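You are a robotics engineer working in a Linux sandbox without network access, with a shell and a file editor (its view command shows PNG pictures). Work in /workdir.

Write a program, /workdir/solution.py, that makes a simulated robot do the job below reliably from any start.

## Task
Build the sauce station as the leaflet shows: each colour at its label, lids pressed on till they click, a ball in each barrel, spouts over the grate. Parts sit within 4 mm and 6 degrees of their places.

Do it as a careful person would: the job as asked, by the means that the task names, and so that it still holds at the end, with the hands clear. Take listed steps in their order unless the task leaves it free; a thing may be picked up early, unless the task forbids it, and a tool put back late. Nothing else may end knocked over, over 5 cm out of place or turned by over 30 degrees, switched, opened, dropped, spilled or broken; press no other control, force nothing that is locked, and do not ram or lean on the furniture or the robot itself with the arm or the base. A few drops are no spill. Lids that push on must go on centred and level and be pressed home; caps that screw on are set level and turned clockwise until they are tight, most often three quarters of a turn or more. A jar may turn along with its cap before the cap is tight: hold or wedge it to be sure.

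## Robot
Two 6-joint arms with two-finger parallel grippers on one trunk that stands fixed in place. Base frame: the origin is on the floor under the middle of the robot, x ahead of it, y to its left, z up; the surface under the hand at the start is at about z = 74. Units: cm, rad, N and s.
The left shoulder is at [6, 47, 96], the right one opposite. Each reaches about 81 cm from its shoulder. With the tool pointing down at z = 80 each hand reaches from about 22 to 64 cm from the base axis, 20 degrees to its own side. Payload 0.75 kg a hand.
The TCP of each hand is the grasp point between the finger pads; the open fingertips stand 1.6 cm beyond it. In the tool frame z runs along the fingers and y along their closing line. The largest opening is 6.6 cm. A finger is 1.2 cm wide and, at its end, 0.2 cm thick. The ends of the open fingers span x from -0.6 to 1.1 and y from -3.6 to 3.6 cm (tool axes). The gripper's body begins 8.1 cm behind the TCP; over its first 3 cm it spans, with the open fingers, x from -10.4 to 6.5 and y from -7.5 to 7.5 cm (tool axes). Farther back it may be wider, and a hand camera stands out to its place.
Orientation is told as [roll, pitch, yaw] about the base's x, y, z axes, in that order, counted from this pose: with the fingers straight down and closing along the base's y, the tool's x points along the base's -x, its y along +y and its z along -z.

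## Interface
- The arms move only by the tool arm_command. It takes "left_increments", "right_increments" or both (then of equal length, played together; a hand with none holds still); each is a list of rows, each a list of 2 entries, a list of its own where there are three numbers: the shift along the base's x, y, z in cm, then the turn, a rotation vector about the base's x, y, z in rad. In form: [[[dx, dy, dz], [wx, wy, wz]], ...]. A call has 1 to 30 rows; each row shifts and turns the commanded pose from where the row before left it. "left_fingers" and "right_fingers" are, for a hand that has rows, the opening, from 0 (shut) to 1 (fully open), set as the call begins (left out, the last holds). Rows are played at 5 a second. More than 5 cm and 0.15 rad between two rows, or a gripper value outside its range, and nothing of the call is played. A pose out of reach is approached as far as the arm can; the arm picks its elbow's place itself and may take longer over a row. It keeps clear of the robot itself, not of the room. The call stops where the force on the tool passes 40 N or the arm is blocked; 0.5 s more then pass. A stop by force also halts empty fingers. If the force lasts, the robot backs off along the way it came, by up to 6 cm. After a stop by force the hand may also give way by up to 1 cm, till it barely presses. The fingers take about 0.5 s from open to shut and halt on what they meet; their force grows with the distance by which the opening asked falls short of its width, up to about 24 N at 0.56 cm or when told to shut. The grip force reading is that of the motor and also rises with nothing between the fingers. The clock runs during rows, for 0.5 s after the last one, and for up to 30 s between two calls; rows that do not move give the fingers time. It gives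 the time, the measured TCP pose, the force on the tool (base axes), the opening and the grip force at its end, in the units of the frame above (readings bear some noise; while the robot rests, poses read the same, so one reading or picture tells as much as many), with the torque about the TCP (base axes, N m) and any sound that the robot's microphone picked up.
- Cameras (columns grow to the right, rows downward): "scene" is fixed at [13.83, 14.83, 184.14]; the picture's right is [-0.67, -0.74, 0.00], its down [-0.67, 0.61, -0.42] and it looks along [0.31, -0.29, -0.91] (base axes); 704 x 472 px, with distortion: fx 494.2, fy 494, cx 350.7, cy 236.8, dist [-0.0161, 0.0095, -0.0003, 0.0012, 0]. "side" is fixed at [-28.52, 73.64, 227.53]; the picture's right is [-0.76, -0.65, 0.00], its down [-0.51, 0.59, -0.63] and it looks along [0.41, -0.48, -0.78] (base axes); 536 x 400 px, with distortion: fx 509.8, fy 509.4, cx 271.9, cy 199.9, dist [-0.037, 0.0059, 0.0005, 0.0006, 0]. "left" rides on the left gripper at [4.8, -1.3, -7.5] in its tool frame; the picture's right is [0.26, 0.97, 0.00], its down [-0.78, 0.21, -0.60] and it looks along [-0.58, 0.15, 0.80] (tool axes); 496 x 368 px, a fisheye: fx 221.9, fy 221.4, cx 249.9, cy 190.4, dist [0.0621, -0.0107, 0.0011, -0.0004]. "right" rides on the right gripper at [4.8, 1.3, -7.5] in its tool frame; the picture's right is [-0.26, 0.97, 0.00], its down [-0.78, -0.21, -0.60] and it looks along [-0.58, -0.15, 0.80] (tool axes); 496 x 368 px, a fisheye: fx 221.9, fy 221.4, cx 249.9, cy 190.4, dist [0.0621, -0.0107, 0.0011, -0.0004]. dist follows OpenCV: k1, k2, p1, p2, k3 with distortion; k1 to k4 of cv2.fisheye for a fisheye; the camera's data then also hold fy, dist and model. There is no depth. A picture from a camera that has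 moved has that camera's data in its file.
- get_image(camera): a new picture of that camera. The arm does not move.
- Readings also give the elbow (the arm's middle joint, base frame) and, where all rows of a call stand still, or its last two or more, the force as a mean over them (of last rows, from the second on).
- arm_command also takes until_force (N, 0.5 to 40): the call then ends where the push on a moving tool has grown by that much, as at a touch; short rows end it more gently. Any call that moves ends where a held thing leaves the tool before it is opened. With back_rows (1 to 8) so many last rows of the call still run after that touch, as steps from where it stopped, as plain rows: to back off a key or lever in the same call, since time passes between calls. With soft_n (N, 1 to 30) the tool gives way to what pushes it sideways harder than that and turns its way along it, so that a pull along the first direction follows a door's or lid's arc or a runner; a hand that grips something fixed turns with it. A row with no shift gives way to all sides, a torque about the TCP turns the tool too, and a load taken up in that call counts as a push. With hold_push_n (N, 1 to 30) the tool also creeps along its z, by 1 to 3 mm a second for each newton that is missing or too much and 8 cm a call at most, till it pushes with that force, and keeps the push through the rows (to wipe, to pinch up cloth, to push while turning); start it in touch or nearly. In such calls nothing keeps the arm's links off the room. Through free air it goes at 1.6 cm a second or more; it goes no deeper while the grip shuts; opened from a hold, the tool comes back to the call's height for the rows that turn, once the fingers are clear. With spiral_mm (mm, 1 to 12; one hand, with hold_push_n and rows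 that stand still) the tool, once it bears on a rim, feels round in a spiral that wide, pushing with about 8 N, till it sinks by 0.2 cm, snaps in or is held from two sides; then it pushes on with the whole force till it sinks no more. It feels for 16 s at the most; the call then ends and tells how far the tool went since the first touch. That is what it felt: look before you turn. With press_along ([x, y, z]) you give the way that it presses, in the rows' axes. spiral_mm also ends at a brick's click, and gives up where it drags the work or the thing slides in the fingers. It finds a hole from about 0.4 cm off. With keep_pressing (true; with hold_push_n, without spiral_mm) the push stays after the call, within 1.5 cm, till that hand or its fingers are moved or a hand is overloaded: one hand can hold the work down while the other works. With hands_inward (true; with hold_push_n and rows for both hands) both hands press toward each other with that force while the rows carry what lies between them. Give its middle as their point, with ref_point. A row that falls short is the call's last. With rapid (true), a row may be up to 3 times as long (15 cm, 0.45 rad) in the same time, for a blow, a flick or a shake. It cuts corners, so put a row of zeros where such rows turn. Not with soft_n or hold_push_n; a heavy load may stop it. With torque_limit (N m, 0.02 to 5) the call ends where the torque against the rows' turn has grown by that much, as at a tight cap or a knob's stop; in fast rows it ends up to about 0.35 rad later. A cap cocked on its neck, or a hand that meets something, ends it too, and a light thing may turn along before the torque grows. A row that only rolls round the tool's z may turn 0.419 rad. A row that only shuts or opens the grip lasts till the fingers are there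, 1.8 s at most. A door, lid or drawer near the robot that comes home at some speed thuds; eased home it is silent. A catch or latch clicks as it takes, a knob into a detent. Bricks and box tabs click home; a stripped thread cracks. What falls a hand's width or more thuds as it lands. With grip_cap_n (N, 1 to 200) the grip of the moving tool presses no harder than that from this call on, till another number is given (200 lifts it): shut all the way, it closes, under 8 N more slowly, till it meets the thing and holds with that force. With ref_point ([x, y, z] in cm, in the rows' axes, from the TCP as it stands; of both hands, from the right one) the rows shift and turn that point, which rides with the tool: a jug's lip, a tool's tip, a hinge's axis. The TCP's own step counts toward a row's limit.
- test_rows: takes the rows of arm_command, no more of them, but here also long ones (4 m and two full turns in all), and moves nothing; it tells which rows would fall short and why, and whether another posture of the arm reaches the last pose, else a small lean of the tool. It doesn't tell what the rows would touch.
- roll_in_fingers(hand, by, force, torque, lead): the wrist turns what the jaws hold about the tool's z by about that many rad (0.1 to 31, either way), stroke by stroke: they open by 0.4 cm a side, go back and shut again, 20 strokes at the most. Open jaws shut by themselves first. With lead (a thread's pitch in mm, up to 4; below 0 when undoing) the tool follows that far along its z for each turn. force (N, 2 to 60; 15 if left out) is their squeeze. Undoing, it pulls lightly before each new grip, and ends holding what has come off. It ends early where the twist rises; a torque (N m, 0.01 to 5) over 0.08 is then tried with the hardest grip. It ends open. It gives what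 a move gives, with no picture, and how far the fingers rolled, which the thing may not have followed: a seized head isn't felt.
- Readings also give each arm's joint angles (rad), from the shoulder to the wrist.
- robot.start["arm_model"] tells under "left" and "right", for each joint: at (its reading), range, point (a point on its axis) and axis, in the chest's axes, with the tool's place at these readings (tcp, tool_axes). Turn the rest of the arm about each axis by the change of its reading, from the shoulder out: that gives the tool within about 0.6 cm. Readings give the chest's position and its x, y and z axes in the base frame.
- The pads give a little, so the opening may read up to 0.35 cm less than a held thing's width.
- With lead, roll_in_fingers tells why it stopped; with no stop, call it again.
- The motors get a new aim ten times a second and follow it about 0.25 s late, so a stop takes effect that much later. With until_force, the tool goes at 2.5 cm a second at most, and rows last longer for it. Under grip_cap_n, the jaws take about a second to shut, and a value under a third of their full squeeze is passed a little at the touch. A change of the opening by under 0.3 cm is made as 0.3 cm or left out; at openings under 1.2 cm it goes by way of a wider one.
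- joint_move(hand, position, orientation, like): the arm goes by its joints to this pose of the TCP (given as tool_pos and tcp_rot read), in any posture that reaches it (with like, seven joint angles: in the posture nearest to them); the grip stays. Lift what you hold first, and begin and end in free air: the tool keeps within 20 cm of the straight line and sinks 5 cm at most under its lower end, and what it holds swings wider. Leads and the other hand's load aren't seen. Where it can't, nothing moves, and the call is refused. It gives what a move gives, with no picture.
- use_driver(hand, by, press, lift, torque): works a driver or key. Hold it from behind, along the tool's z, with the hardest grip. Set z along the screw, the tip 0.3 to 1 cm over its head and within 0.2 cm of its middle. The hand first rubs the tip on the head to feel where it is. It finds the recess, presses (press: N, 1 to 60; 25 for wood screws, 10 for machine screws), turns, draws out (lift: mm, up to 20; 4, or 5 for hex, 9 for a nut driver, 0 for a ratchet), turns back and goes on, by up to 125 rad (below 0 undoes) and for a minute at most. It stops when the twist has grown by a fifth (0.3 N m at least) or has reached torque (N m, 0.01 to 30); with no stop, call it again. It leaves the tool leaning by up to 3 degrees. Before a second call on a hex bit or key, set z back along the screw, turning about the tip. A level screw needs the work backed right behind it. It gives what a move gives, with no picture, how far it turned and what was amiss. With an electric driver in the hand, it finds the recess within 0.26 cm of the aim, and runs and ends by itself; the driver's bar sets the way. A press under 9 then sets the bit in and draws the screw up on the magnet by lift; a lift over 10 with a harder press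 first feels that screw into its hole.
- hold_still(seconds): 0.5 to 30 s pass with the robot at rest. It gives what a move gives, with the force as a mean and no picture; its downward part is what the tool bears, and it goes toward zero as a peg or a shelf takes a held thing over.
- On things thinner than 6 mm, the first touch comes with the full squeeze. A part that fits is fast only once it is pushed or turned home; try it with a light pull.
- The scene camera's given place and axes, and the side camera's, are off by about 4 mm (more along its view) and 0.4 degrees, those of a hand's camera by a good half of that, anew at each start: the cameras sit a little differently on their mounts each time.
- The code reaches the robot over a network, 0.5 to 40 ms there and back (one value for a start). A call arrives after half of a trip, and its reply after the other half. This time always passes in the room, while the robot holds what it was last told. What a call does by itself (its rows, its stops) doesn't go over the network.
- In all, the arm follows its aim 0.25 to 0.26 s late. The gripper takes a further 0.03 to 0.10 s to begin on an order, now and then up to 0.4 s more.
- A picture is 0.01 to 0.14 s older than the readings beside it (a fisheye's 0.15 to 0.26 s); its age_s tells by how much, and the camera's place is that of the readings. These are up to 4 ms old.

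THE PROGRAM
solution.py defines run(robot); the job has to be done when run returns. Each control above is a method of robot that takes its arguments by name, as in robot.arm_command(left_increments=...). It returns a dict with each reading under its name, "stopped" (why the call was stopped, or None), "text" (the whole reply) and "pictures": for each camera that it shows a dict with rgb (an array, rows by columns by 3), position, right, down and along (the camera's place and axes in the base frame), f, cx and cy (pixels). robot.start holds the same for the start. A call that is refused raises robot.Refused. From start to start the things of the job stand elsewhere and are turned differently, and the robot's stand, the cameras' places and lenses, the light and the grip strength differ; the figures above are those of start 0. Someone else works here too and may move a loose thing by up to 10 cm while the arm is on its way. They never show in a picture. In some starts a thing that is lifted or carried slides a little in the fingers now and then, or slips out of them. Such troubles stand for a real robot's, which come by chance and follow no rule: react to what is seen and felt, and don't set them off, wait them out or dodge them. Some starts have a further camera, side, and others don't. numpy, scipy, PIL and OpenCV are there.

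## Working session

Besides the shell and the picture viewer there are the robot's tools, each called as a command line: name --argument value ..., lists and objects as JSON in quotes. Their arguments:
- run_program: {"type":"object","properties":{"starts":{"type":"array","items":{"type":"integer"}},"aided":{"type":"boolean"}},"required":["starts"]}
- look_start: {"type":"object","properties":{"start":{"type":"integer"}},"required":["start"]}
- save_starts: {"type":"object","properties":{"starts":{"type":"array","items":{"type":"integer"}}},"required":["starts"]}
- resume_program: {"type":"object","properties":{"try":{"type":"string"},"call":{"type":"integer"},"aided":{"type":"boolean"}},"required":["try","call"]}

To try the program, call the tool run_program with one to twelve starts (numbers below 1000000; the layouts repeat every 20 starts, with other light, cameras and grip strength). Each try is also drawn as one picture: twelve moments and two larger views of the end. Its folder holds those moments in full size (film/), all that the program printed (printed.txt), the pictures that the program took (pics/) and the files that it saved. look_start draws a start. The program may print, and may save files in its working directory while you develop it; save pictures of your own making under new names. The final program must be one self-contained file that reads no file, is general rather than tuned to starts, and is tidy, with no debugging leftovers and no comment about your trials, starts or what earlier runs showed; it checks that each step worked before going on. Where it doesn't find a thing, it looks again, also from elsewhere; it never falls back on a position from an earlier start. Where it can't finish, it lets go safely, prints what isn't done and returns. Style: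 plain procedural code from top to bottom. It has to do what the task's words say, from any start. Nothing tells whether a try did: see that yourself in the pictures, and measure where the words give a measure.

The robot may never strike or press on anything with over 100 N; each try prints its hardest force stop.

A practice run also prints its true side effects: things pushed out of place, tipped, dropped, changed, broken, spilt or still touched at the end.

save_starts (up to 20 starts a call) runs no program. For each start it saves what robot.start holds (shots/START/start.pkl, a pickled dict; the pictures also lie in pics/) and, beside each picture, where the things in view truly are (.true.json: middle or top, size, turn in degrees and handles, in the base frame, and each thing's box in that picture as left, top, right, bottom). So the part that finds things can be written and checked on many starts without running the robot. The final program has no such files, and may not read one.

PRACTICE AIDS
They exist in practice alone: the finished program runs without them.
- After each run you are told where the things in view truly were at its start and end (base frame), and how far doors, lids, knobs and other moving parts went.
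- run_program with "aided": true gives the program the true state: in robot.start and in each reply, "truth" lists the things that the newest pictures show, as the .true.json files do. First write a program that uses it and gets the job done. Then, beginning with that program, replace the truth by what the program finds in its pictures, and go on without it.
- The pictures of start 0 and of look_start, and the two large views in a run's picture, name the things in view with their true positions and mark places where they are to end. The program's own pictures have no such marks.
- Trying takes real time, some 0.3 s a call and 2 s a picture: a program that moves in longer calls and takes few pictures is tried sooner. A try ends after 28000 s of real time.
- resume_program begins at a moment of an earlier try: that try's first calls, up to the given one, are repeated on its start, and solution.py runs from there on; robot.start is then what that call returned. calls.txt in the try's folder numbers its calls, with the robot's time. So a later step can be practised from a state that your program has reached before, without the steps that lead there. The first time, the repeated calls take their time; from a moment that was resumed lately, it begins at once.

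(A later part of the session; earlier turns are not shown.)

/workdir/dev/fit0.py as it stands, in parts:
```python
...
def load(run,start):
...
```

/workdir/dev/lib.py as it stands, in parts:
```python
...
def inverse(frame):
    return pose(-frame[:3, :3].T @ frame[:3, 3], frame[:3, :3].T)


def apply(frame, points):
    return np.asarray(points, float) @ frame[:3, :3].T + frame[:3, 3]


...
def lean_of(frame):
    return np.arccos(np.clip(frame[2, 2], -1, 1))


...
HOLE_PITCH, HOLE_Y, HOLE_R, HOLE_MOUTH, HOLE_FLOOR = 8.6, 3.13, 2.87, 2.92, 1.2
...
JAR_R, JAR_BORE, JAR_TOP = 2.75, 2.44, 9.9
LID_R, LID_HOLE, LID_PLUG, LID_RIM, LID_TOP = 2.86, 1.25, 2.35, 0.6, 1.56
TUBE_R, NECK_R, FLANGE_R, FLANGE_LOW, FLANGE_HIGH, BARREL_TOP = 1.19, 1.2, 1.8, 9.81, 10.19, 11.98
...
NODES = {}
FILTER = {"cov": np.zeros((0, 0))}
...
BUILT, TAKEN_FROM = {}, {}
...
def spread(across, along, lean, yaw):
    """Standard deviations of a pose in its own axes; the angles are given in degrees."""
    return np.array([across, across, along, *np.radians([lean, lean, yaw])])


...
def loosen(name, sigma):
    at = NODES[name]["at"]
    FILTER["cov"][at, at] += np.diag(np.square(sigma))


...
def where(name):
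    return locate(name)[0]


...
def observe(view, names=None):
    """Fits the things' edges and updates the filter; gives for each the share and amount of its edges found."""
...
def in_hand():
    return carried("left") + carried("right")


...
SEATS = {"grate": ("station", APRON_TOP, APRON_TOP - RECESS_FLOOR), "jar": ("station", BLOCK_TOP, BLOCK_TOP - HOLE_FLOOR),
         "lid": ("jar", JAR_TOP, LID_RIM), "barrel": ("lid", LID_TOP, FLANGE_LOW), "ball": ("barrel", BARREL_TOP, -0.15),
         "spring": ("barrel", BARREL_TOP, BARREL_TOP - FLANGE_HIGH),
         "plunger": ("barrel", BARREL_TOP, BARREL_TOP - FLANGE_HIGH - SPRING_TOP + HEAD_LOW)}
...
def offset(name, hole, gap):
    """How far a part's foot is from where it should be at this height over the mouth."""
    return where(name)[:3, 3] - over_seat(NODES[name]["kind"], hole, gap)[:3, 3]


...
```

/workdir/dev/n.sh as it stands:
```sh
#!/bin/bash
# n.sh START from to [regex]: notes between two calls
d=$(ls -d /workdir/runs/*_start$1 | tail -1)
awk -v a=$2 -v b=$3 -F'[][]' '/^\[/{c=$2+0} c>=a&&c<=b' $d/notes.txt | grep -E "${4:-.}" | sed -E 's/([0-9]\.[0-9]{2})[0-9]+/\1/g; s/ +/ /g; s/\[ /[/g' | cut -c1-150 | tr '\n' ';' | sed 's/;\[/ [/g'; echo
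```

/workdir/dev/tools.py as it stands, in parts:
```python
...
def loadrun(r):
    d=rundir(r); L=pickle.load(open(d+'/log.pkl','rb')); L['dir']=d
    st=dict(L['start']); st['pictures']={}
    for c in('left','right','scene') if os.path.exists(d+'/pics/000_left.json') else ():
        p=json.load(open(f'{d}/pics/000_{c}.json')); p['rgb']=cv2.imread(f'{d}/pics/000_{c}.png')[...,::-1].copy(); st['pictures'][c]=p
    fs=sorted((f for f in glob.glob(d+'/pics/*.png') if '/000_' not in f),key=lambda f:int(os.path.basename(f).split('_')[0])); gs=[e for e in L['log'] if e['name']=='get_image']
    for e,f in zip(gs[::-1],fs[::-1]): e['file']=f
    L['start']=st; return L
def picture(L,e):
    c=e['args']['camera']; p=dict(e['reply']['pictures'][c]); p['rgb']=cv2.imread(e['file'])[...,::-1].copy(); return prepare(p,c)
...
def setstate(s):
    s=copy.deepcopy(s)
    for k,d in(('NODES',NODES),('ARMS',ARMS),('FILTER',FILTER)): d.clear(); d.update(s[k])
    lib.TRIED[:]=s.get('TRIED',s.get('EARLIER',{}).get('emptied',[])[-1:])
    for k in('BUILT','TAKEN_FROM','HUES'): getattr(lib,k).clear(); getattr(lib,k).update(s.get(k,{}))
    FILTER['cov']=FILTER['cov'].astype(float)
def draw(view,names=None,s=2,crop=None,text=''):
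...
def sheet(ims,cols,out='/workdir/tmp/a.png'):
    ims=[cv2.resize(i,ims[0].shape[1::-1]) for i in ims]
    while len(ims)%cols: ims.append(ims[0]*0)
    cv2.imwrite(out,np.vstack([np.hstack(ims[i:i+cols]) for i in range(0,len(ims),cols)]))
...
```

run_program --starts '[225,223]' --aided true

```text
start 225: the program ran to its end; ended at 2044 s after 1146 calls; force stops 0; side effects: none; picture: runs/024_start225/film.png
truly, at the start (base frame, cm): sauce station middle [57.2, -2.6, 77.3], turned -90.0 degrees; brown sauce jar middle [66.8, 18.2, 79.4], turned -89.0 degrees; pump barrel middle [55.1, -21.5, 80.4], turned -88.0 degrees; valve ball middle [47.5, 33.6, 75.2], turned -89.0 degrees; pump spring middle [47.6, -22.2, 76.6], turned -88.0 degrees; brown plunger middle [66.0, -34.4, 79.1], turned -88.0 degrees; yellow sauce jar middle [66.5, 35.6, 79.4], turned -89.0 degrees; pump barrel middle [55.2, -28.1, 80.4], turned -88.0 degrees; valve ball middle [47.6, 26.6, 75.2], turned -89.0 degrees; pump spring middle [47.7, -28.6, 76.6], turned -88.0 degrees; yellow plunger middle [65.7, -21.2, 79.1], turned -88.0 degrees; red sauce jar middle [66.6, 26.9, 79.4], turned -89.0 degrees; pump barrel middle [55.4, -34.7, 80.4], turned -88.0 degrees; valve ball middle [47.8, 19.6, 75.2], turned -89.0 degrees; pump spring middle [47.9, -35.0, 76.6], turned -88.0 degrees; red plunger middle [65.9, -27.8, 79.1], turned -88.0 degrees
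truly, at the end (base frame, cm): sauce station middle [46.5, -2.7, 77.3], turned -90.0 degrees; brown sauce jar middle [49.7, 5.8, 80.2], turned -100.0 degrees; pump barrel middle [49.7, 5.7, 82.4], turned -59.0 degrees; valve ball middle [49.7, 5.6, 78.4], turned -123.0 degrees; pump spring middle [49.7, 5.7, 88.9], turned -86.0 degrees; brown plunger middle [46.7, 5.7, 88.4], turned -91.0 degrees; yellow sauce jar middle [49.7, -2.8, 80.2], turned -130.0 degrees; pump barrel middle [49.7, -2.8, 82.4], turned -80.0 degrees; valve ball middle [49.6, -11.4, 78.4], turned -110.0 degrees; pump spring middle [49.7, -2.8, 88.9], turned -86.0 degrees; yellow plunger middle [46.6, -2.8, 88.4], turned -90.0 degrees; red sauce jar middle [49.7, -11.3, 80.2], turned -89.0 degrees; pump barrel middle [49.7, -11.4, 82.4], turned -63.0 degrees; valve ball middle [49.7, -2.8, 78.4], turned -106.0 degrees; pump spring middle [49.7, -11.4, 88.9], turned -63.0 degrees; red plunger middle [46.6, -11.3, 88.4], turned -90.0 degrees
mishap 119 jar 1 the jar has only got as far as a nearer seat
mishap 261 lid 0 the lid has only got as far as a nearer seat
mishap 328 lid 2 the lid does not go in
mishap 340 lid 2 the lid does not go in
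mishap 352 lid 2 the lid does not go in
mishap 396 lid 2 the lid does not go in
mishap 448 lid 2 the lid does not go in
mishap 496 lid 2 the lid does not go in
mishap 655 barrel 0 the barrel has only got as far as a nearer seat
mishap 919 spring 0 the spring has only got as far as a nearer seat
mishap 1041 plunger 2 the plunger does not sit right
The sauce station is built.
calls 1146 real 1867 cpu 243

start 223: the program ran to its end; ended at 1806 s after 1011 calls; force stops 1, the hardest at 40 N; side effects: none; picture: runs/024_start223/film.png
truly, at the start (base frame, cm): sauce station middle [53.5, -4.0, 77.3], turned 84.0 degrees; brown sauce jar middle [60.5, 18.5, 79.4], turned -90.0 degrees; pump barrel middle [44.9, -24.5, 80.4], turned -90.0 degrees; valve ball middle [41.5, 34.2, 75.2], turned -90.0 degrees; pump spring middle [37.4, -25.0, 76.6], turned -90.0 degrees; brown plunger middle [55.6, -37.6, 79.1], turned -90.0 degrees; yellow sauce jar middle [60.5, 35.9, 79.4], turned -90.0 degrees; pump barrel middle [45.0, -31.1, 80.4], turned -90.0 degrees; valve ball middle [41.5, 27.2, 75.2], turned -90.0 degrees; pump spring middle [37.5, -31.4, 76.6], turned -90.0 degrees; yellow plunger middle [55.6, -24.4, 79.1], turned -90.0 degrees; red sauce jar middle [60.5, 27.2, 79.4], turned -90.0 degrees; pump barrel middle [45.0, -37.7, 80.4], turned -90.0 degrees; valve ball middle [41.5, 20.2, 75.2], turned -90.0 degrees; pump spring middle [37.5, -37.8, 76.6], turned -90.0 degrees; red plunger middle [55.6, -31.0, 79.1], turned -90.0 degrees
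truly, at the end (base frame, cm): sauce station middle [46.0, -3.9, 77.3], turned -4.0 degrees; brown sauce jar middle [37.7, -0.3, 80.2], turned -113.0 degrees; pump barrel middle [46.2, -0.7, 82.4], turned -91.0 degrees; valve ball middle [54.8, -1.5, 78.5], turned -105.0 degrees; pump spring middle [54.8, -1.6, 89.0], turned -103.0 degrees; brown plunger middle [37.5, -3.2, 88.4], turned -4.0 degrees; yellow sauce jar middle [46.2, -0.7, 80.2], turned -126.0 degrees; pump barrel middle [54.8, -1.5, 82.5], turned -127.0 degrees; valve ball middle [46.2, -0.7, 78.4], turned -113.0 degrees; pump spring middle [46.1, -0.7, 88.9], turned -118.0 degrees; yellow plunger middle [45.9, -3.6, 88.4], turned -5.0 degrees; red sauce jar middle [54.8, -1.4, 80.2], turned -112.0 degrees; pump barrel middle [37.7, -0.3, 82.4], turned -45.0 degrees; valve ball middle [37.7, -0.4, 78.4], turned -102.0 degrees; red plunger middle [54.6, -4.6, 88.5], turned -4.0 degrees; drip grate middle [45.6, -8.6, 76.1], turned -4.0 degrees
mishap 188 jar 1 the jar has only got as far as a nearer seat
mishap 225 jar 0 the jar is not where it was
mishap 323 lid 0 the lid has only got as far as a nearer seat
mishap 497 barrel 1 the barrel has only got as far as a nearer seat
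mishap 769 spring 0 the spring has only got as far as a nearer seat
mishap 890 plunger 1 the plunger has only got as far as a nearer seat
The sauce station is built.
calls 1011 real 1595 cpu 204
```

```bash
cd /workdir && ./py dev/verify.py 024; dev/n.sh 225 300 560 "align|lowered|MISHAP|plan|place|grip|lifted|press|astray"; echo; grep -B6 -A3 STOPPED runs/024_start223/notes.txt | cut -c1-160
```

```text
223 gra? | jar3 z6.2-6.2 byr t0 | lid? | bar3 z8.4-8.5 t0 | bal3 z4.4-4.5 | spr3 z14.9-15.0 t0 | plu3 z14.4-14.5 byr y1 t0
225 gra? | jar3 z6.2-6.2 byr t0 | lid? | bar3 z8.4-8.4 t0 | bal3 z4.4-4.4 | spr3 z14.9-14.9 t0 | plu3 z14.4-14.4 byr y1 t0
[300] press 9 [-0.12 0.01 0.12] [-4.8 -4.5 12.6] snap [301] press 15 [-0.11 0.01 0.06] [4.8 5.1 21.7] snap [303] plan lid 2 left 6.66 30. 1 [310] at grip [-0.08 0.06 0.07] [311] grip lid 5.54 [313] lifted lid 2 0.68 5.54 [313] place lid 2 1 2.59 10. [319] align [-0.13 0.12 1.3 ] [0.67 -0.64 0.62] [0.57, 0.59] [0.7, 0.65] [326] align [-0.02 -0.04 -0.2 ] [-0.03 0.07 -0.08] [0.51, 0.61] [0.71, 0.62] [328] lowered 0.6 [0.26 -0.22 0.8 ] 1.39 [328] MISHAP lid 2 the lid does not go in [330] place lid 2 1 2.59 10. [335] align [0.04 0.06 1.67] [-2.05 -2.01 -0.08] [0.62, 0.57] [0.73, 0.7] [338] align [-0.04 0. -0.18] [-0.25 0.03 0.24] [0.56, 0.61] [0.71, 0.63] [340] lowered 0.6 [0.23 -0.19 0.88] 0.86 [340] MISHAP lid 2 the lid does not go in [342] place lid 2 1 2.61 10. [347] align [0.01 -0.15 1.66] [0.15 -0.7 -0.06] [0.58, 0.62] [0.71, 0.68] [350] align [0. -0.04 0.11] [0.15 -0.39 -0.06] [0.43, 0.58] [0.75, 0.63] [352] lowered 0.6 [0.29 -0.41 0.88] 1.48 [352] MISHAP lid 2 the lid does not go in [373] plan lid 2 left 6.66 30. 1 [381] at grip [-0.01 0.03 0.09] [382] grip lid 5.51 [384] lifted lid 2 0.69 5.51 [384] place lid 2 1 2.57 10. [391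] align [-0.1 0.39 1.28] [-0.51 -0.78 0.12] [0.59, 0.66] [0.73, 0.65] [394] align [0.03 0.07 -0.19] [-0.01 0.18 -0.28] [0.51, 0.67] [0.74, 0.63] [396] lowered 0.6 [0.35 0.1 0.75] 0.94 [396] MISHAP lid 2 the lid does not go in [426] astray left {'station': 0.36} 0.1 [426] plan lid 2 left 6.59 30. 1 [432] at grip [0.07 0. 0.06] [433] grip lid 5.51 [435] lifted lid 2 0.69 5.51 [435] place lid 2 1 2.56 10. [442] align [-0.05 0.1 1.28] [0.47 -0.36 0.27] [0.56, 0.64] [0.74, 0.66] [446] align [-0.01 0.07 -0.28] [-0.17 -0.16 -0.23] [0.52, 0.65] [0.75, 0.62] [448] lowered 0.6 [0.29 -0.18 0.91] 1.08 [448] MISHAP lid 2 the lid does not go in [471] astray left {'station': 0.36} 0.15 [471] plan lid 2 left 6.74 30. 1 [477] at grip [-0.05 -0.12 -0.1 ] [478] grip lid 5.54 [480] lifted lid 2 0.67 5.54 [480] place lid 2 1 2.57 100. [487] align [-0.17 0.28 1.43] [-0.26 -0.71 0.32] [0.53, 0.65] [0.74, 0.66] [494] align [0.02 0.05 -0.25] [0.04 -0.34 0.03] [0.46, 0.64] [0.74, 0.62] [496] lowered 0.6 [0.33 -0.22 0.78] 1.35 [496] MISHAP lid 2 the lid does not go in [518] plan lid 2 left 6.62 30. 1 [528] at grip [0.13 -0.01 0.14] [529] grip lid 5.51 [531] lifted lid 2 0.67 5.51 [531] place lid 2 1 2.55 100. [538] align [-0.21 0.18 1.28] [-0.19 -0.35 0.37] [0.63, 0.65] [0.74, 0.61] [545] align [0.16 -0.06 -0.01] [0.14 0.52 -0.2 ] [0.56, 0.65] [0.71, 0.65] [552] align [-0.04 -0.08 0.21] [0.1 0.2 0.04] [0.57, 0.62] [0.71, 0.65] [554] lowered 0.6 [-0.05 -0.08 0.26] 0.36 [559] placed lid 2 [-0.12 0.04 0.14] 0.47 99.82;

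[66] drag 12.21 [-0.05  0.13  0.25] [-0.65 11.36  0.  ] [ -6.4 -18.9   2.6]
[67] drag 13.96 [-0.52  0.32  0.08] [-2.45 12.47  0.  ] [ -3.5 -20.    4.3]
[68] drag 15.7 [-0.    0.03  0.09] [-2.46 12.58  0.  ] [ -4.  -21.1   2.2]
[69] dragged right 0 (-4.3+13.3j) 0.48 [-4.32 13.26 -0.17] (42+1j) -0.07
[72] station 0.73 (42.4+0.7j) -1.76
[80] drag 1.68 [ 0.01  0.06 -0.15] [ 3.53 -4.85  0.  ] [-11.1  13.6   1.8]
[81] STOPPED stopped in row 6 (left hand): the force on the tool passed its limit at 40 N (the readings are from after the stop); the commanded pose is now the 
[83] dragged left 1 (2.9-4j) 0.48 [ 0.44 -0.6   0.22] (42.8+0.1j) -2.02
[86] station 0.74 (42.8-0.2j) -2.52
[86] failed stroke
```

```bash
cd /workdir && ./py dev/see.py 225 4 320 324:lid_2:4.5+ 326:lid_2:4.5+ 328:lid_2:4.5+ 328:lid_2:4.5 549:lid_2:4.5+ 552:lid_2:4.5+ 554:lid_2:4.5+ 554:lid_2:4.5; grep -h "lowered" runs/02[2-4]*/notes.txt | grep "lowered 0.6 " | sed -E 's/.*\[ *([-0-9. ]+)\] .*/\1/' | awk '{printf "(%s,%s,%s) ",$1,$2,$3}'
```

```text
(0.12,-0.06,0.27) (0.01,-0.08,0.34) (0.16,-0.02,0.26) (-0.08,-0.1,0.32) (0.03,-0.13,0.19) (0.02,-0.19,0.39) (0.04,0.04,0.1) (0.08,0.02,0.02) (0.07,-0.1,0.17) (0.08,-0.03,0.22) (0.05,-0.06,0.21) (0.02,-0.01,0.1) (0.01,0.04,0.16) (-0.03,-0.05,0.05) (0.03,-0.11,0.19) (0.15,0.01,0.23) (0.04,-0.,0.13) (0.05,-0.03,0.1) (-0.09,-0.04,0.19) (-0.01,-0.05,0.24) (0.13,0.04,0.13) (0.04,-0.08,0.16) (0.04,-0.09,0.13) (0.08,0.01,0.25) (-0.04,-0.01,0.26) (0.1,-0.05,0.25) (0.09,-0.04,0.11) (0.03,-0.04,0.19) (0.02,-0.02,0.09) (-0.06,-0.12,0.05) (0.07,0.04,0.16) (0.04,-0.02,0.16) (0.01,-0.13,0.24) (-0.04,-0.17,0.24) (0.21,-0.21,0.28) (0.04,-0.22,0.25) (0.04,-0.04,0.11) (-0.,-0.01,0.16) (0.03,-0.13,0.24) (0.01,-0.09,0.17) (-0.11,-0.16,0.21) (-0.01,-0.07,0.16) (0.07,-0.23,0.18) (-0.09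,-0.16,0.3) (-0.01,-0.05,0.35) (0.08,-0.07,0.19) (-0.,-0.08,0.18) (0.05,-0.11,0.22) (0.02,-0.07,0.28) (0.08,0.02,0.18) (-0.02,-0.08,0.19) (0.04,-0.03,0.21) (0.02,-0.06,0.18) (0.13,-0.06,0.15) (0.08,-0.12,0.32) (-0.,0.05,0.24) (0.,-0.07,0.32) (0.13,-0.01,0.17) (0.01,-0.01,0.15) (0.22,0.04,0.17) (0.1,-0.19,0.26) (-0.02,-0.16,0.3) (0.05,0.13,0.21) (0.26,-0.22,0.8) (0.23,-0.19,0.88) (0.29,-0.41,0.88) (0.35,0.1,0.75) (0.29,-0.18,0.91) (0.33,-0.22,0.78) (-0.05,-0.08,0.26) (0.01,-0.18,0.35) 
```

View /workdir/tmp/a.png

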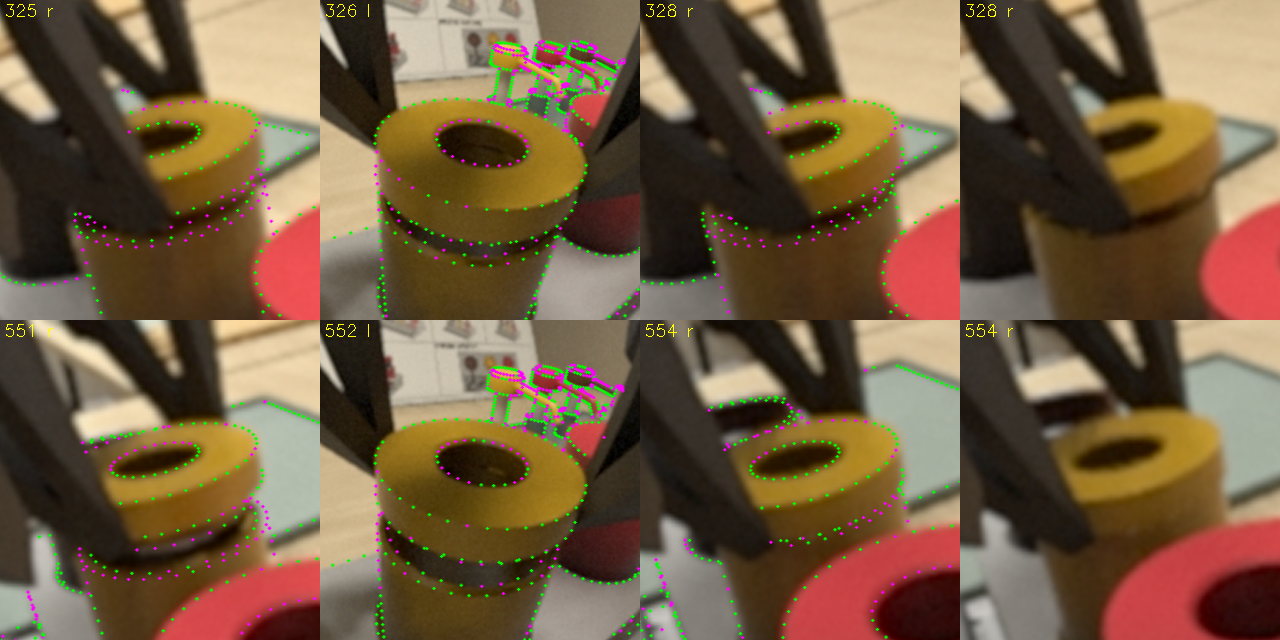

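```bash
cd /workdir && dev/n.sh 225 100 300 "placed|inspect|astray|lowered"; cat > tmp/t62.py <<'EOF'
from tools import *
# pose of built parts in their parent's frame at the time when the next part is lined up
R={}
for d in sorted(glob.glob('runs/02[2-4]*')):
    L=pickle.load(open(d+'/log.pkl','rb')); notes=open(d+'/notes.txt').read().splitlines()
    calls={int(n[1:n.index(']')]) for n in notes if ' lowered ' in n}
    for e in L['log']:
        if e['name']=='get_image' and e['call'] in calls:
            setstate(e['state']); held=in_hand()
            if not held: continue
            k=NODES[held[0]]['kind']; base=SEATS[k][0]
            if base=='station': continue
            b=min((n for (kk,h),n in BUILT.items() if kk==base),key=lambda n:np.linalg.norm((where(n)-where(held[0]))[:2,3]))
            h=[h for (kk,h),n in BUILT.items() if n==b][0]
            f=inverse(where('station'))@where(b); top=dict(jar=JAR_TOP,lid=LID_TOP,barrel=BARREL_TOP)[base]
            nominal=HOLE_FLOOR+JAR_TOP+(base!='jar')*(LID_TOP-LID_RIM)+(base=='barrel')*(BARREL_TOP-FLANGE_LOW)
            p=apply(f,(0,0,top))-((h-1)*8.6,HOLE_Y,nominal); sg=np.sqrt(np.diag(FILTER['cov'])[NODES[b]['at']])
            R.setdefault(k,[]).append([*p,np.degrees(lean_of(f)),*sg[:3],np.degrees(sg[3]),int(d[-3:]),e['call']])
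for k,v in R.items():
    v=np.array(v); print(k,len(v),'mean',v[:,:8].mean(0),'sd',v[:,:4].std(0),'max',abs(v[:,:4]).max(0))
v=np.array(R['lid']); print(v[np.argsort(v[:,2])[:10]])
EOF
./py tmp/t62.py
```

```text
[112] lowered 1.2 [-0.01 0.06 -0.01] 0.31 [114] lowered 5.36 [0.12 -0.01 0.23] 0.27 [118] inspect jar 1 left 0.7 [119] inspect jar 1 right 0.55 [119] placed jar 1 [0.04 -0.11 0.01] 0.38 10.01 [153] lowered 1.2 [0.01 -0.07 0.08] 0.14 [155] lowered 5.36 [0.1 -0. -0.06] 0.5 [159] inspect jar 1 left 0.59 [160] inspect jar 1 right 0.69 [160] placed jar 1 [-0.07 0.01 0.09] 0.65 -0.23 [185] lowered 1.2 [0.02 0.02 0.02] 0.17 [187] lowered 5.36 [0.02 -0.03 -0.12] 0.2 [191] inspect jar 0 left 0.67 [192] inspect jar 0 right 0.59 [192] placed jar 0 [0.09 -0.07 -0.08] 0.61 -39.75 [216] lowered 1.2 [-0.05 0.12 -0.21] 0.34 [218] lowered 5.36 [-0.02 -0.01 -0.04] 0.3 [222] inspect jar 2 left 0.64 [223] inspect jar 2 right 0.62 [223] placed jar 2 [0.01 -0.04 -0.08] 0.33 -10.15 [256] lowered 0.6 [-0.02 -0.16 0.3 ] 0.3 [260] inspect lid 0 left 0.71 [261] inspect lid 0 right 0.66 [261] placed lid 0 [-0.18 0.1 0.14] 0.49 120.07 [278] astray left {'lid 0': 0.33} 0.1 [289] lowered 0.6 [0.05 0.13 0.21] 0.43 [293] inspect lid 0 left 0.5 [294] inspect lid 0 right 0.7 [294] placed lid 0 [-0. 0.06 0.14] 0.19 150.32;
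lid 71 mean [ 0.05  0.01 -0.02  0.3   0.02  0.02  0.01  0.13] sd [0.06 0.09 0.04 0.14] max [0.2  0.15 0.15 0.64]
barrel 130 mean [ 0.04 -0.02  0.14  0.36  0.01  0.01  0.01  0.21] sd [0.05 0.06 0.04 0.2 ] max [0.15 0.13 0.27 1.06]
ball 65 mean [ 0.05 -0.02  0.16  0.18  0.05  0.04  0.01  0.24] sd [0.07 0.08 0.04 0.11] max [0.22 0.2  0.26 0.46]
spring 65 mean [ 0.05 -0.01  0.15  0.15  0.04  0.04  0.01  0.19] sd [0.07 0.07 0.04 0.09] max [0.22 0.2  0.27 0.35]
plunger 130 mean [ 0.05 -0.01  0.15  0.15  0.03  0.03  0.01  0.18] sd [0.07 0.07 0.04 0.09] max [0.21 0.2  0.26 0.38]
[[  0.08   0.08  -0.15   0.4    0.02   0.03   0.01   0.2  175.   340.  ]
 [  0.11   0.01  -0.08   0.29   0.02   0.03   0.01   0.19 160.   309.  ]
 [  0.03   0.02  -0.08   0.15   0.01   0.01   0.01   0.09 225.   602.  ]
 [  0.09   0.1   -0.08   0.38   0.02   0.03   0.01   0.16 160.   263.  ]
 [  0.1   -0.12  -0.07   0.27   0.02   0.02   0.01   0.13 219.   199.  ]
 [  0.03   0.09  -0.07   0.18   0.02   0.03   0.01   0.17 216.   388.  ]
 [  0.09  -0.05  -0.07   0.13   0.02   0.02   0.01   0.14 216.   345.  ]
 [  0.07  -0.15  -0.06   0.48   0.02   0.02   0.01   0.1  169.   385.  ]
 [ -0.16  -0.01  -0.06   0.33   0.02   0.03   0.01   0.16 217.   314.  ]
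 [  0.12  -0.    -0.06   0.47   0.02   0.03   0.01   0.17 219.   232.  ]]
```

```bash
cd /workdir && cat > tmp/t63.py <<'EOF'
from tools import *
L=loadrun(225); ims=[]
for e in L['log']:
    if e['name']=='get_image' and 283<=e['call']<=330:
        setstate(e['state']); v=picture(L,e); rep=observe(v)
        f=inverse(where('station'))@where('jar 0'); T=[(t['name'][:8],t['centre'],t['tilt']) for t in e['reply']['truth'] if 'yellow sauce' in t['name'] or 'station' in t['name']]
        print(e['call'],v['camera'][0],{k:round(r[0],2) for k,r in rep.items() if k in('station','jar 0','jar 1','jar 2','lid 0','lid 2')},'jar',apply(f,(0,0,9.9)),'st',where('station')[:3,3],T)
        if e['call'] in(325,318): ims.append(draw(v,s=1.6))
sheet(ims,2)
EOF
./py tmp/t63.py | sed 's/np.float64//g'
```

```text
286 l {'station': (0.78), 'lid 0': (0.51), 'jar 0': (0.47), 'jar 1': (0.47), 'jar 2': (0.52)} jar [ 0.07  3.27 11.06] st [46.55 -2.47 73.86] [('sauce st', [46.5, -2.7, 77.3], 0), ('yellow s', [49.7, -2.7, 80.2], 0)]
287 r {'station': (0.82), 'lid 0': (0.79), 'jar 0': (0.3), 'jar 1': (0.77)} jar [ 0.07  3.27 11.06] st [46.54 -2.47 73.85] [('sauce st', [46.5, -2.7, 77.3], 0), ('yellow s', [49.7, -2.7, 80.2], 0)]
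289 l {'station': (0.8), 'lid 0': (0.52), 'jar 0': (0.62), 'jar 1': (0.39), 'jar 2': (0.66)} jar [ 0.07  3.27 11.06] st [46.54 -2.47 73.85] [('sauce st', [46.5, -2.7, 77.3], 0), ('yellow s', [49.7, -2.7, 80.2], 0)]
293 l {'station': (0.81), 'lid 0': (0.77), 'jar 0': (0.7), 'jar 1': (0.28), 'jar 2': (0.69)} jar [ 0.07  3.27 11.06] st [46.63 -2.51 73.85] [('sauce st', [46.5, -2.7, 77.3], 0), ('yellow s', [49.7, -2.7, 80.2], 0)]
294 r {'station': (0.77), 'lid 0': (0.88), 'jar 0': (0.28), 'jar 1': (0.57), 'jar 2': (0.88)} jar [ 0.07  3.27 11.06] st [46.63 -2.5  73.85] [('sauce st', [46.5, -2.7, 77.3], 0), ('yellow s', [49.7, -2.7, 80.2], 0)]
296 l {'station': (0.8), 'lid 0': (0.64), 'jar 0': (0.54), 'jar 1': (0.34), 'jar 2': (0.62)} jar [ 0.07  3.27 11.06] st [46.62 -2.51 73.85] [('sauce st', [46.5, -2.7, 77.3], 0), ('yellow s', [49.7, -2.7, 80.2], 0)]
297 r {'station': (0.85), 'lid 0': (0.71), 'jar 0': (0.47), 'jar 1': (0.66)} jar [ 0.07  3.26 11.06] st [46.61 -2.52 73.85] [('sauce st', [46.5, -2.7, 77.3], 0), ('yellow s', [49.7, -2.7, 80.2], 0)]
306 l {'station': (0.95), 'lid 2': (0.91)} jar [ 0.07  3.26 11.06] st [46.58 -2.39 73.85] [('sauce st', [46.5, -2.7, 77.3], 0), ('yellow s', [49.7, -2.7, 80.2], 0)]
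308 l {'station': (1.0), 'lid 2': (0.84)} jar [ 0.07  3.26 11.06] st [46.56 -2.39 73.85] [('sauce st', [46.5, -2.7, 77.3], 0), ('yellow s', [49.7, -2.7, 80.2], 0)]
313 l {'station': (0.96), 'lid 2': (0.76)} jar [ 0.07  3.26 11.06] st [46.57 -2.36 73.85] [('sauce st', [46.5, -2.7, 77.3], 0), ('yellow s', [49.7, -2.7, 80.2], 0)]
315 r {'station': (0.8), 'lid 0': (0.72), 'jar 0': (0.64), 'jar 1': (0.59), 'lid 2': (0.38), 'jar 2': (0.88)} jar [ 0.07  3.26 11.06] st [46.62 -2.39 73.84] [('sauce st', [46.5, -2.7, 77.3], 0), ('yellow s', [49.7, -2.7, 80.2], 0)]
318 r {'station': (0.64), 'lid 0': (0.76), 'jar 0': (0.34), 'jar 1': (0.46), 'lid 2': (0.63), 'jar 2': (0.83)} jar [ 0.07  3.26 11.06] st [46.64 -2.41 73.85] [('sauce st', [46.5, -2.7, 77.3], 0), ('yellow s', [49.7, -2.7, 80.2], 0)]
319 l {'station': (0.71), 'lid 0': (0.5), 'jar 0': (0.77), 'jar 1': (0.33), 'lid 2': (0.69), 'jar 2': (0.67)} jar [ 0.07  3.26 11.06] st [46.68 -2.4  73.85] [('sauce st', [46.5, -2.7, 77.3], 0), ('yellow s', [49.7, -2.7, 80.2], 0)]
325 r {'station': (0.86), 'lid 0': (0.73), 'jar 0': (0.33), 'jar 1': (0.52), 'lid 2': (0.58)} jar [ 0.07  3.26 11.05] st [46.68 -2.4  73.85] [('sauce st', [46.5, -2.7, 77.3], 0), ('yellow s', [49.7, -2.7, 80.2], 0)]
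326 l {'station': (0.75), 'lid 0': (0.78), 'jar 0': (0.7), 'jar 1': (0.27), 'lid 2': (0.63), 'jar 2': (0.9)} jar [ 0.07  3.26 11.05] st [46.68 -2.4  73.85] [('sauce st', [46.5, -2.7, 77.3], 0), ('yellow s', [49.7, -2.7, 80.2], 0)]
328 r {'station': (0.87), 'lid 0': (0.71), 'jar 0': (0.42), 'jar 1': (0.52), 'lid 2': (0.64)} jar [ 0.08  3.26 11.05] st [46.67 -2.41 73.85] [('sauce st', [46.5, -2.7, 77.3], 0), ('yellow s', [49.7, -2.8, 80.3], 2)]
```

View /workdir/tmp/a.png

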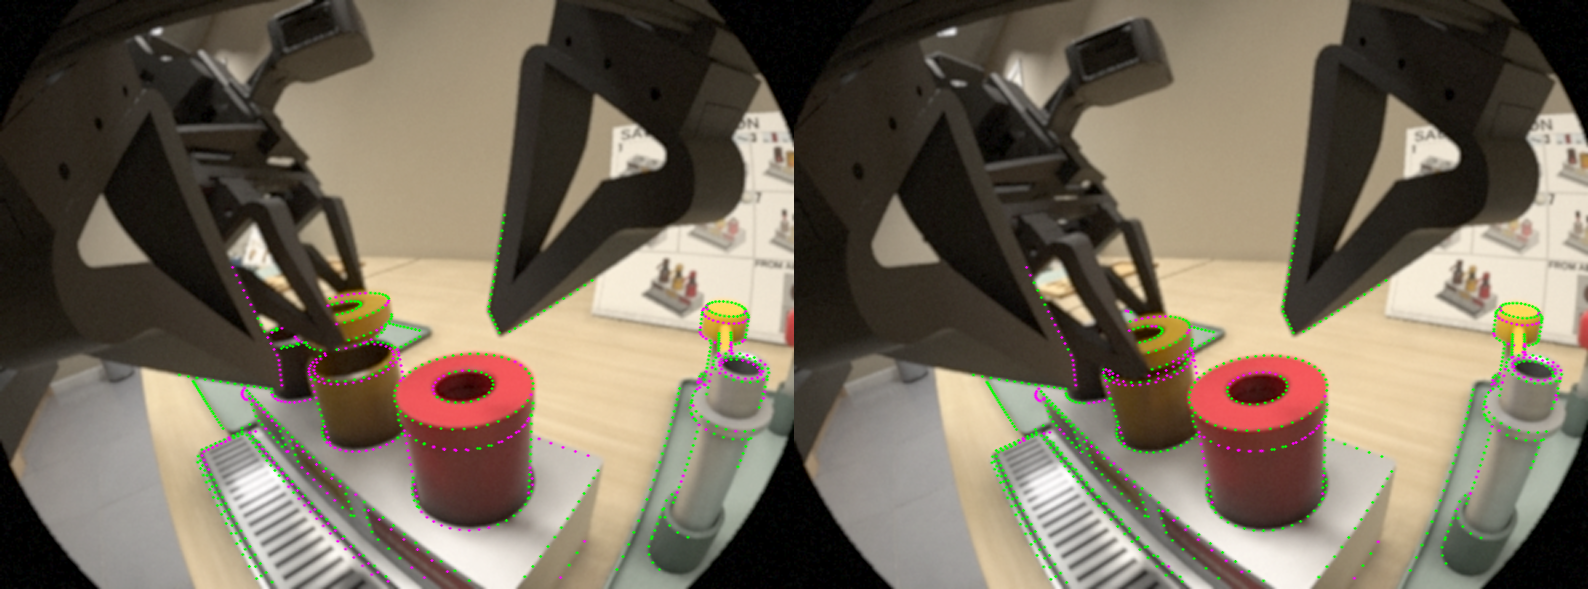

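```bash
cd /workdir && cat > tmp/t64.py <<'EOF'
from tools import *
L=loadrun(225); G={e['call']:e for e in L['log'] if e['name']=='get_image'}
for calls in ((318,319),(325,326),(334,335),(337,338),(390,391),(393,394),(551,552)):
  out=''
  for sg in (0,0.05,0.12):
    setstate(G[calls[0]]['state']); loosen('jar 0',spread(sg,0,sg*2.5,0))
    for c in calls:
        v=picture(L,G[c]); rep=observe(v); out+=f" {rep['jar 0'][0]:.2f}"
    out+=f" {apply(inverse(where('station'))@where('jar 0'),(0,0,9.9))} {offset('lid 2',1,.5)} |"
  print(calls,out)
EOF
./py tmp/t64.py
```

```text
(318, 319)  0.32 0.78 [ 0.07  3.26 11.06] [-0.12  0.11  1.31] | 0.32 0.80 [ 0.09  3.21 11.06] [-0.09  0.1   1.32] | 0.55 0.79 [-0.03  3.23 11.06] [-0.06  0.04  1.3 ] |
(325, 326)  0.33 0.70 [ 0.07  3.26 11.05] [-0.02 -0.04 -0.19] | 0.43 0.74 [ 0.09  3.23 11.05] [-0.01 -0.04 -0.19] | 0.46 0.75 [ 0.07  3.23 11.06] [-0.   -0.05 -0.2 ] |
(334, 335)  0.34 0.27 [ 0.07  3.26 11.05] [0.01 0.03 1.72] | 0.41 0.71 [ 0.02  3.14 11.06] [ 0.15 -0.03  1.7 ] | 0.52 0.74 [-0.03  3.1  11.06] [ 0.19 -0.06  1.69] |
(337, 338)  0.19 0.33 [ 0.08  3.26 11.05] [-0.04  0.   -0.18] | 0.19 0.76 [ 0.03  3.14 11.06] [ 0.09 -0.04 -0.18] | 0.39 0.82 [-0.01  3.1  11.06] [ 0.12 -0.08 -0.19] |
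(390, 391)  0.55 0.40 [ 0.07  3.25 11.06] [-0.08  0.36  1.27] | 0.53 0.78 [ 0.07  3.14 11.06] [-0.01  0.34  1.26] | 0.49 0.82 [ 0.04  3.11 11.06] [0.01 0.33 1.26] |
(393, 394)  0.34 0.33 [ 0.07  3.25 11.05] [ 0.04  0.07 -0.2 ] | 0.43 0.32 [ 0.04  3.22 11.06] [ 0.07  0.03 -0.2 ] | 0.42 0.30 [-0.04  3.15 11.06] [ 0.13 -0.05 -0.2 ] |
(551, 552)  0.36 0.56 [ 0.07  3.24 11.04] [-0.04 -0.08  0.21] | 0.35 0.80 [ 0.11  3.18 11.04] [-0.   -0.06  0.22] | 0.52 0.18 [-0.14  3.14 11.04] [ 0.03 -0.32  0.22] |
```

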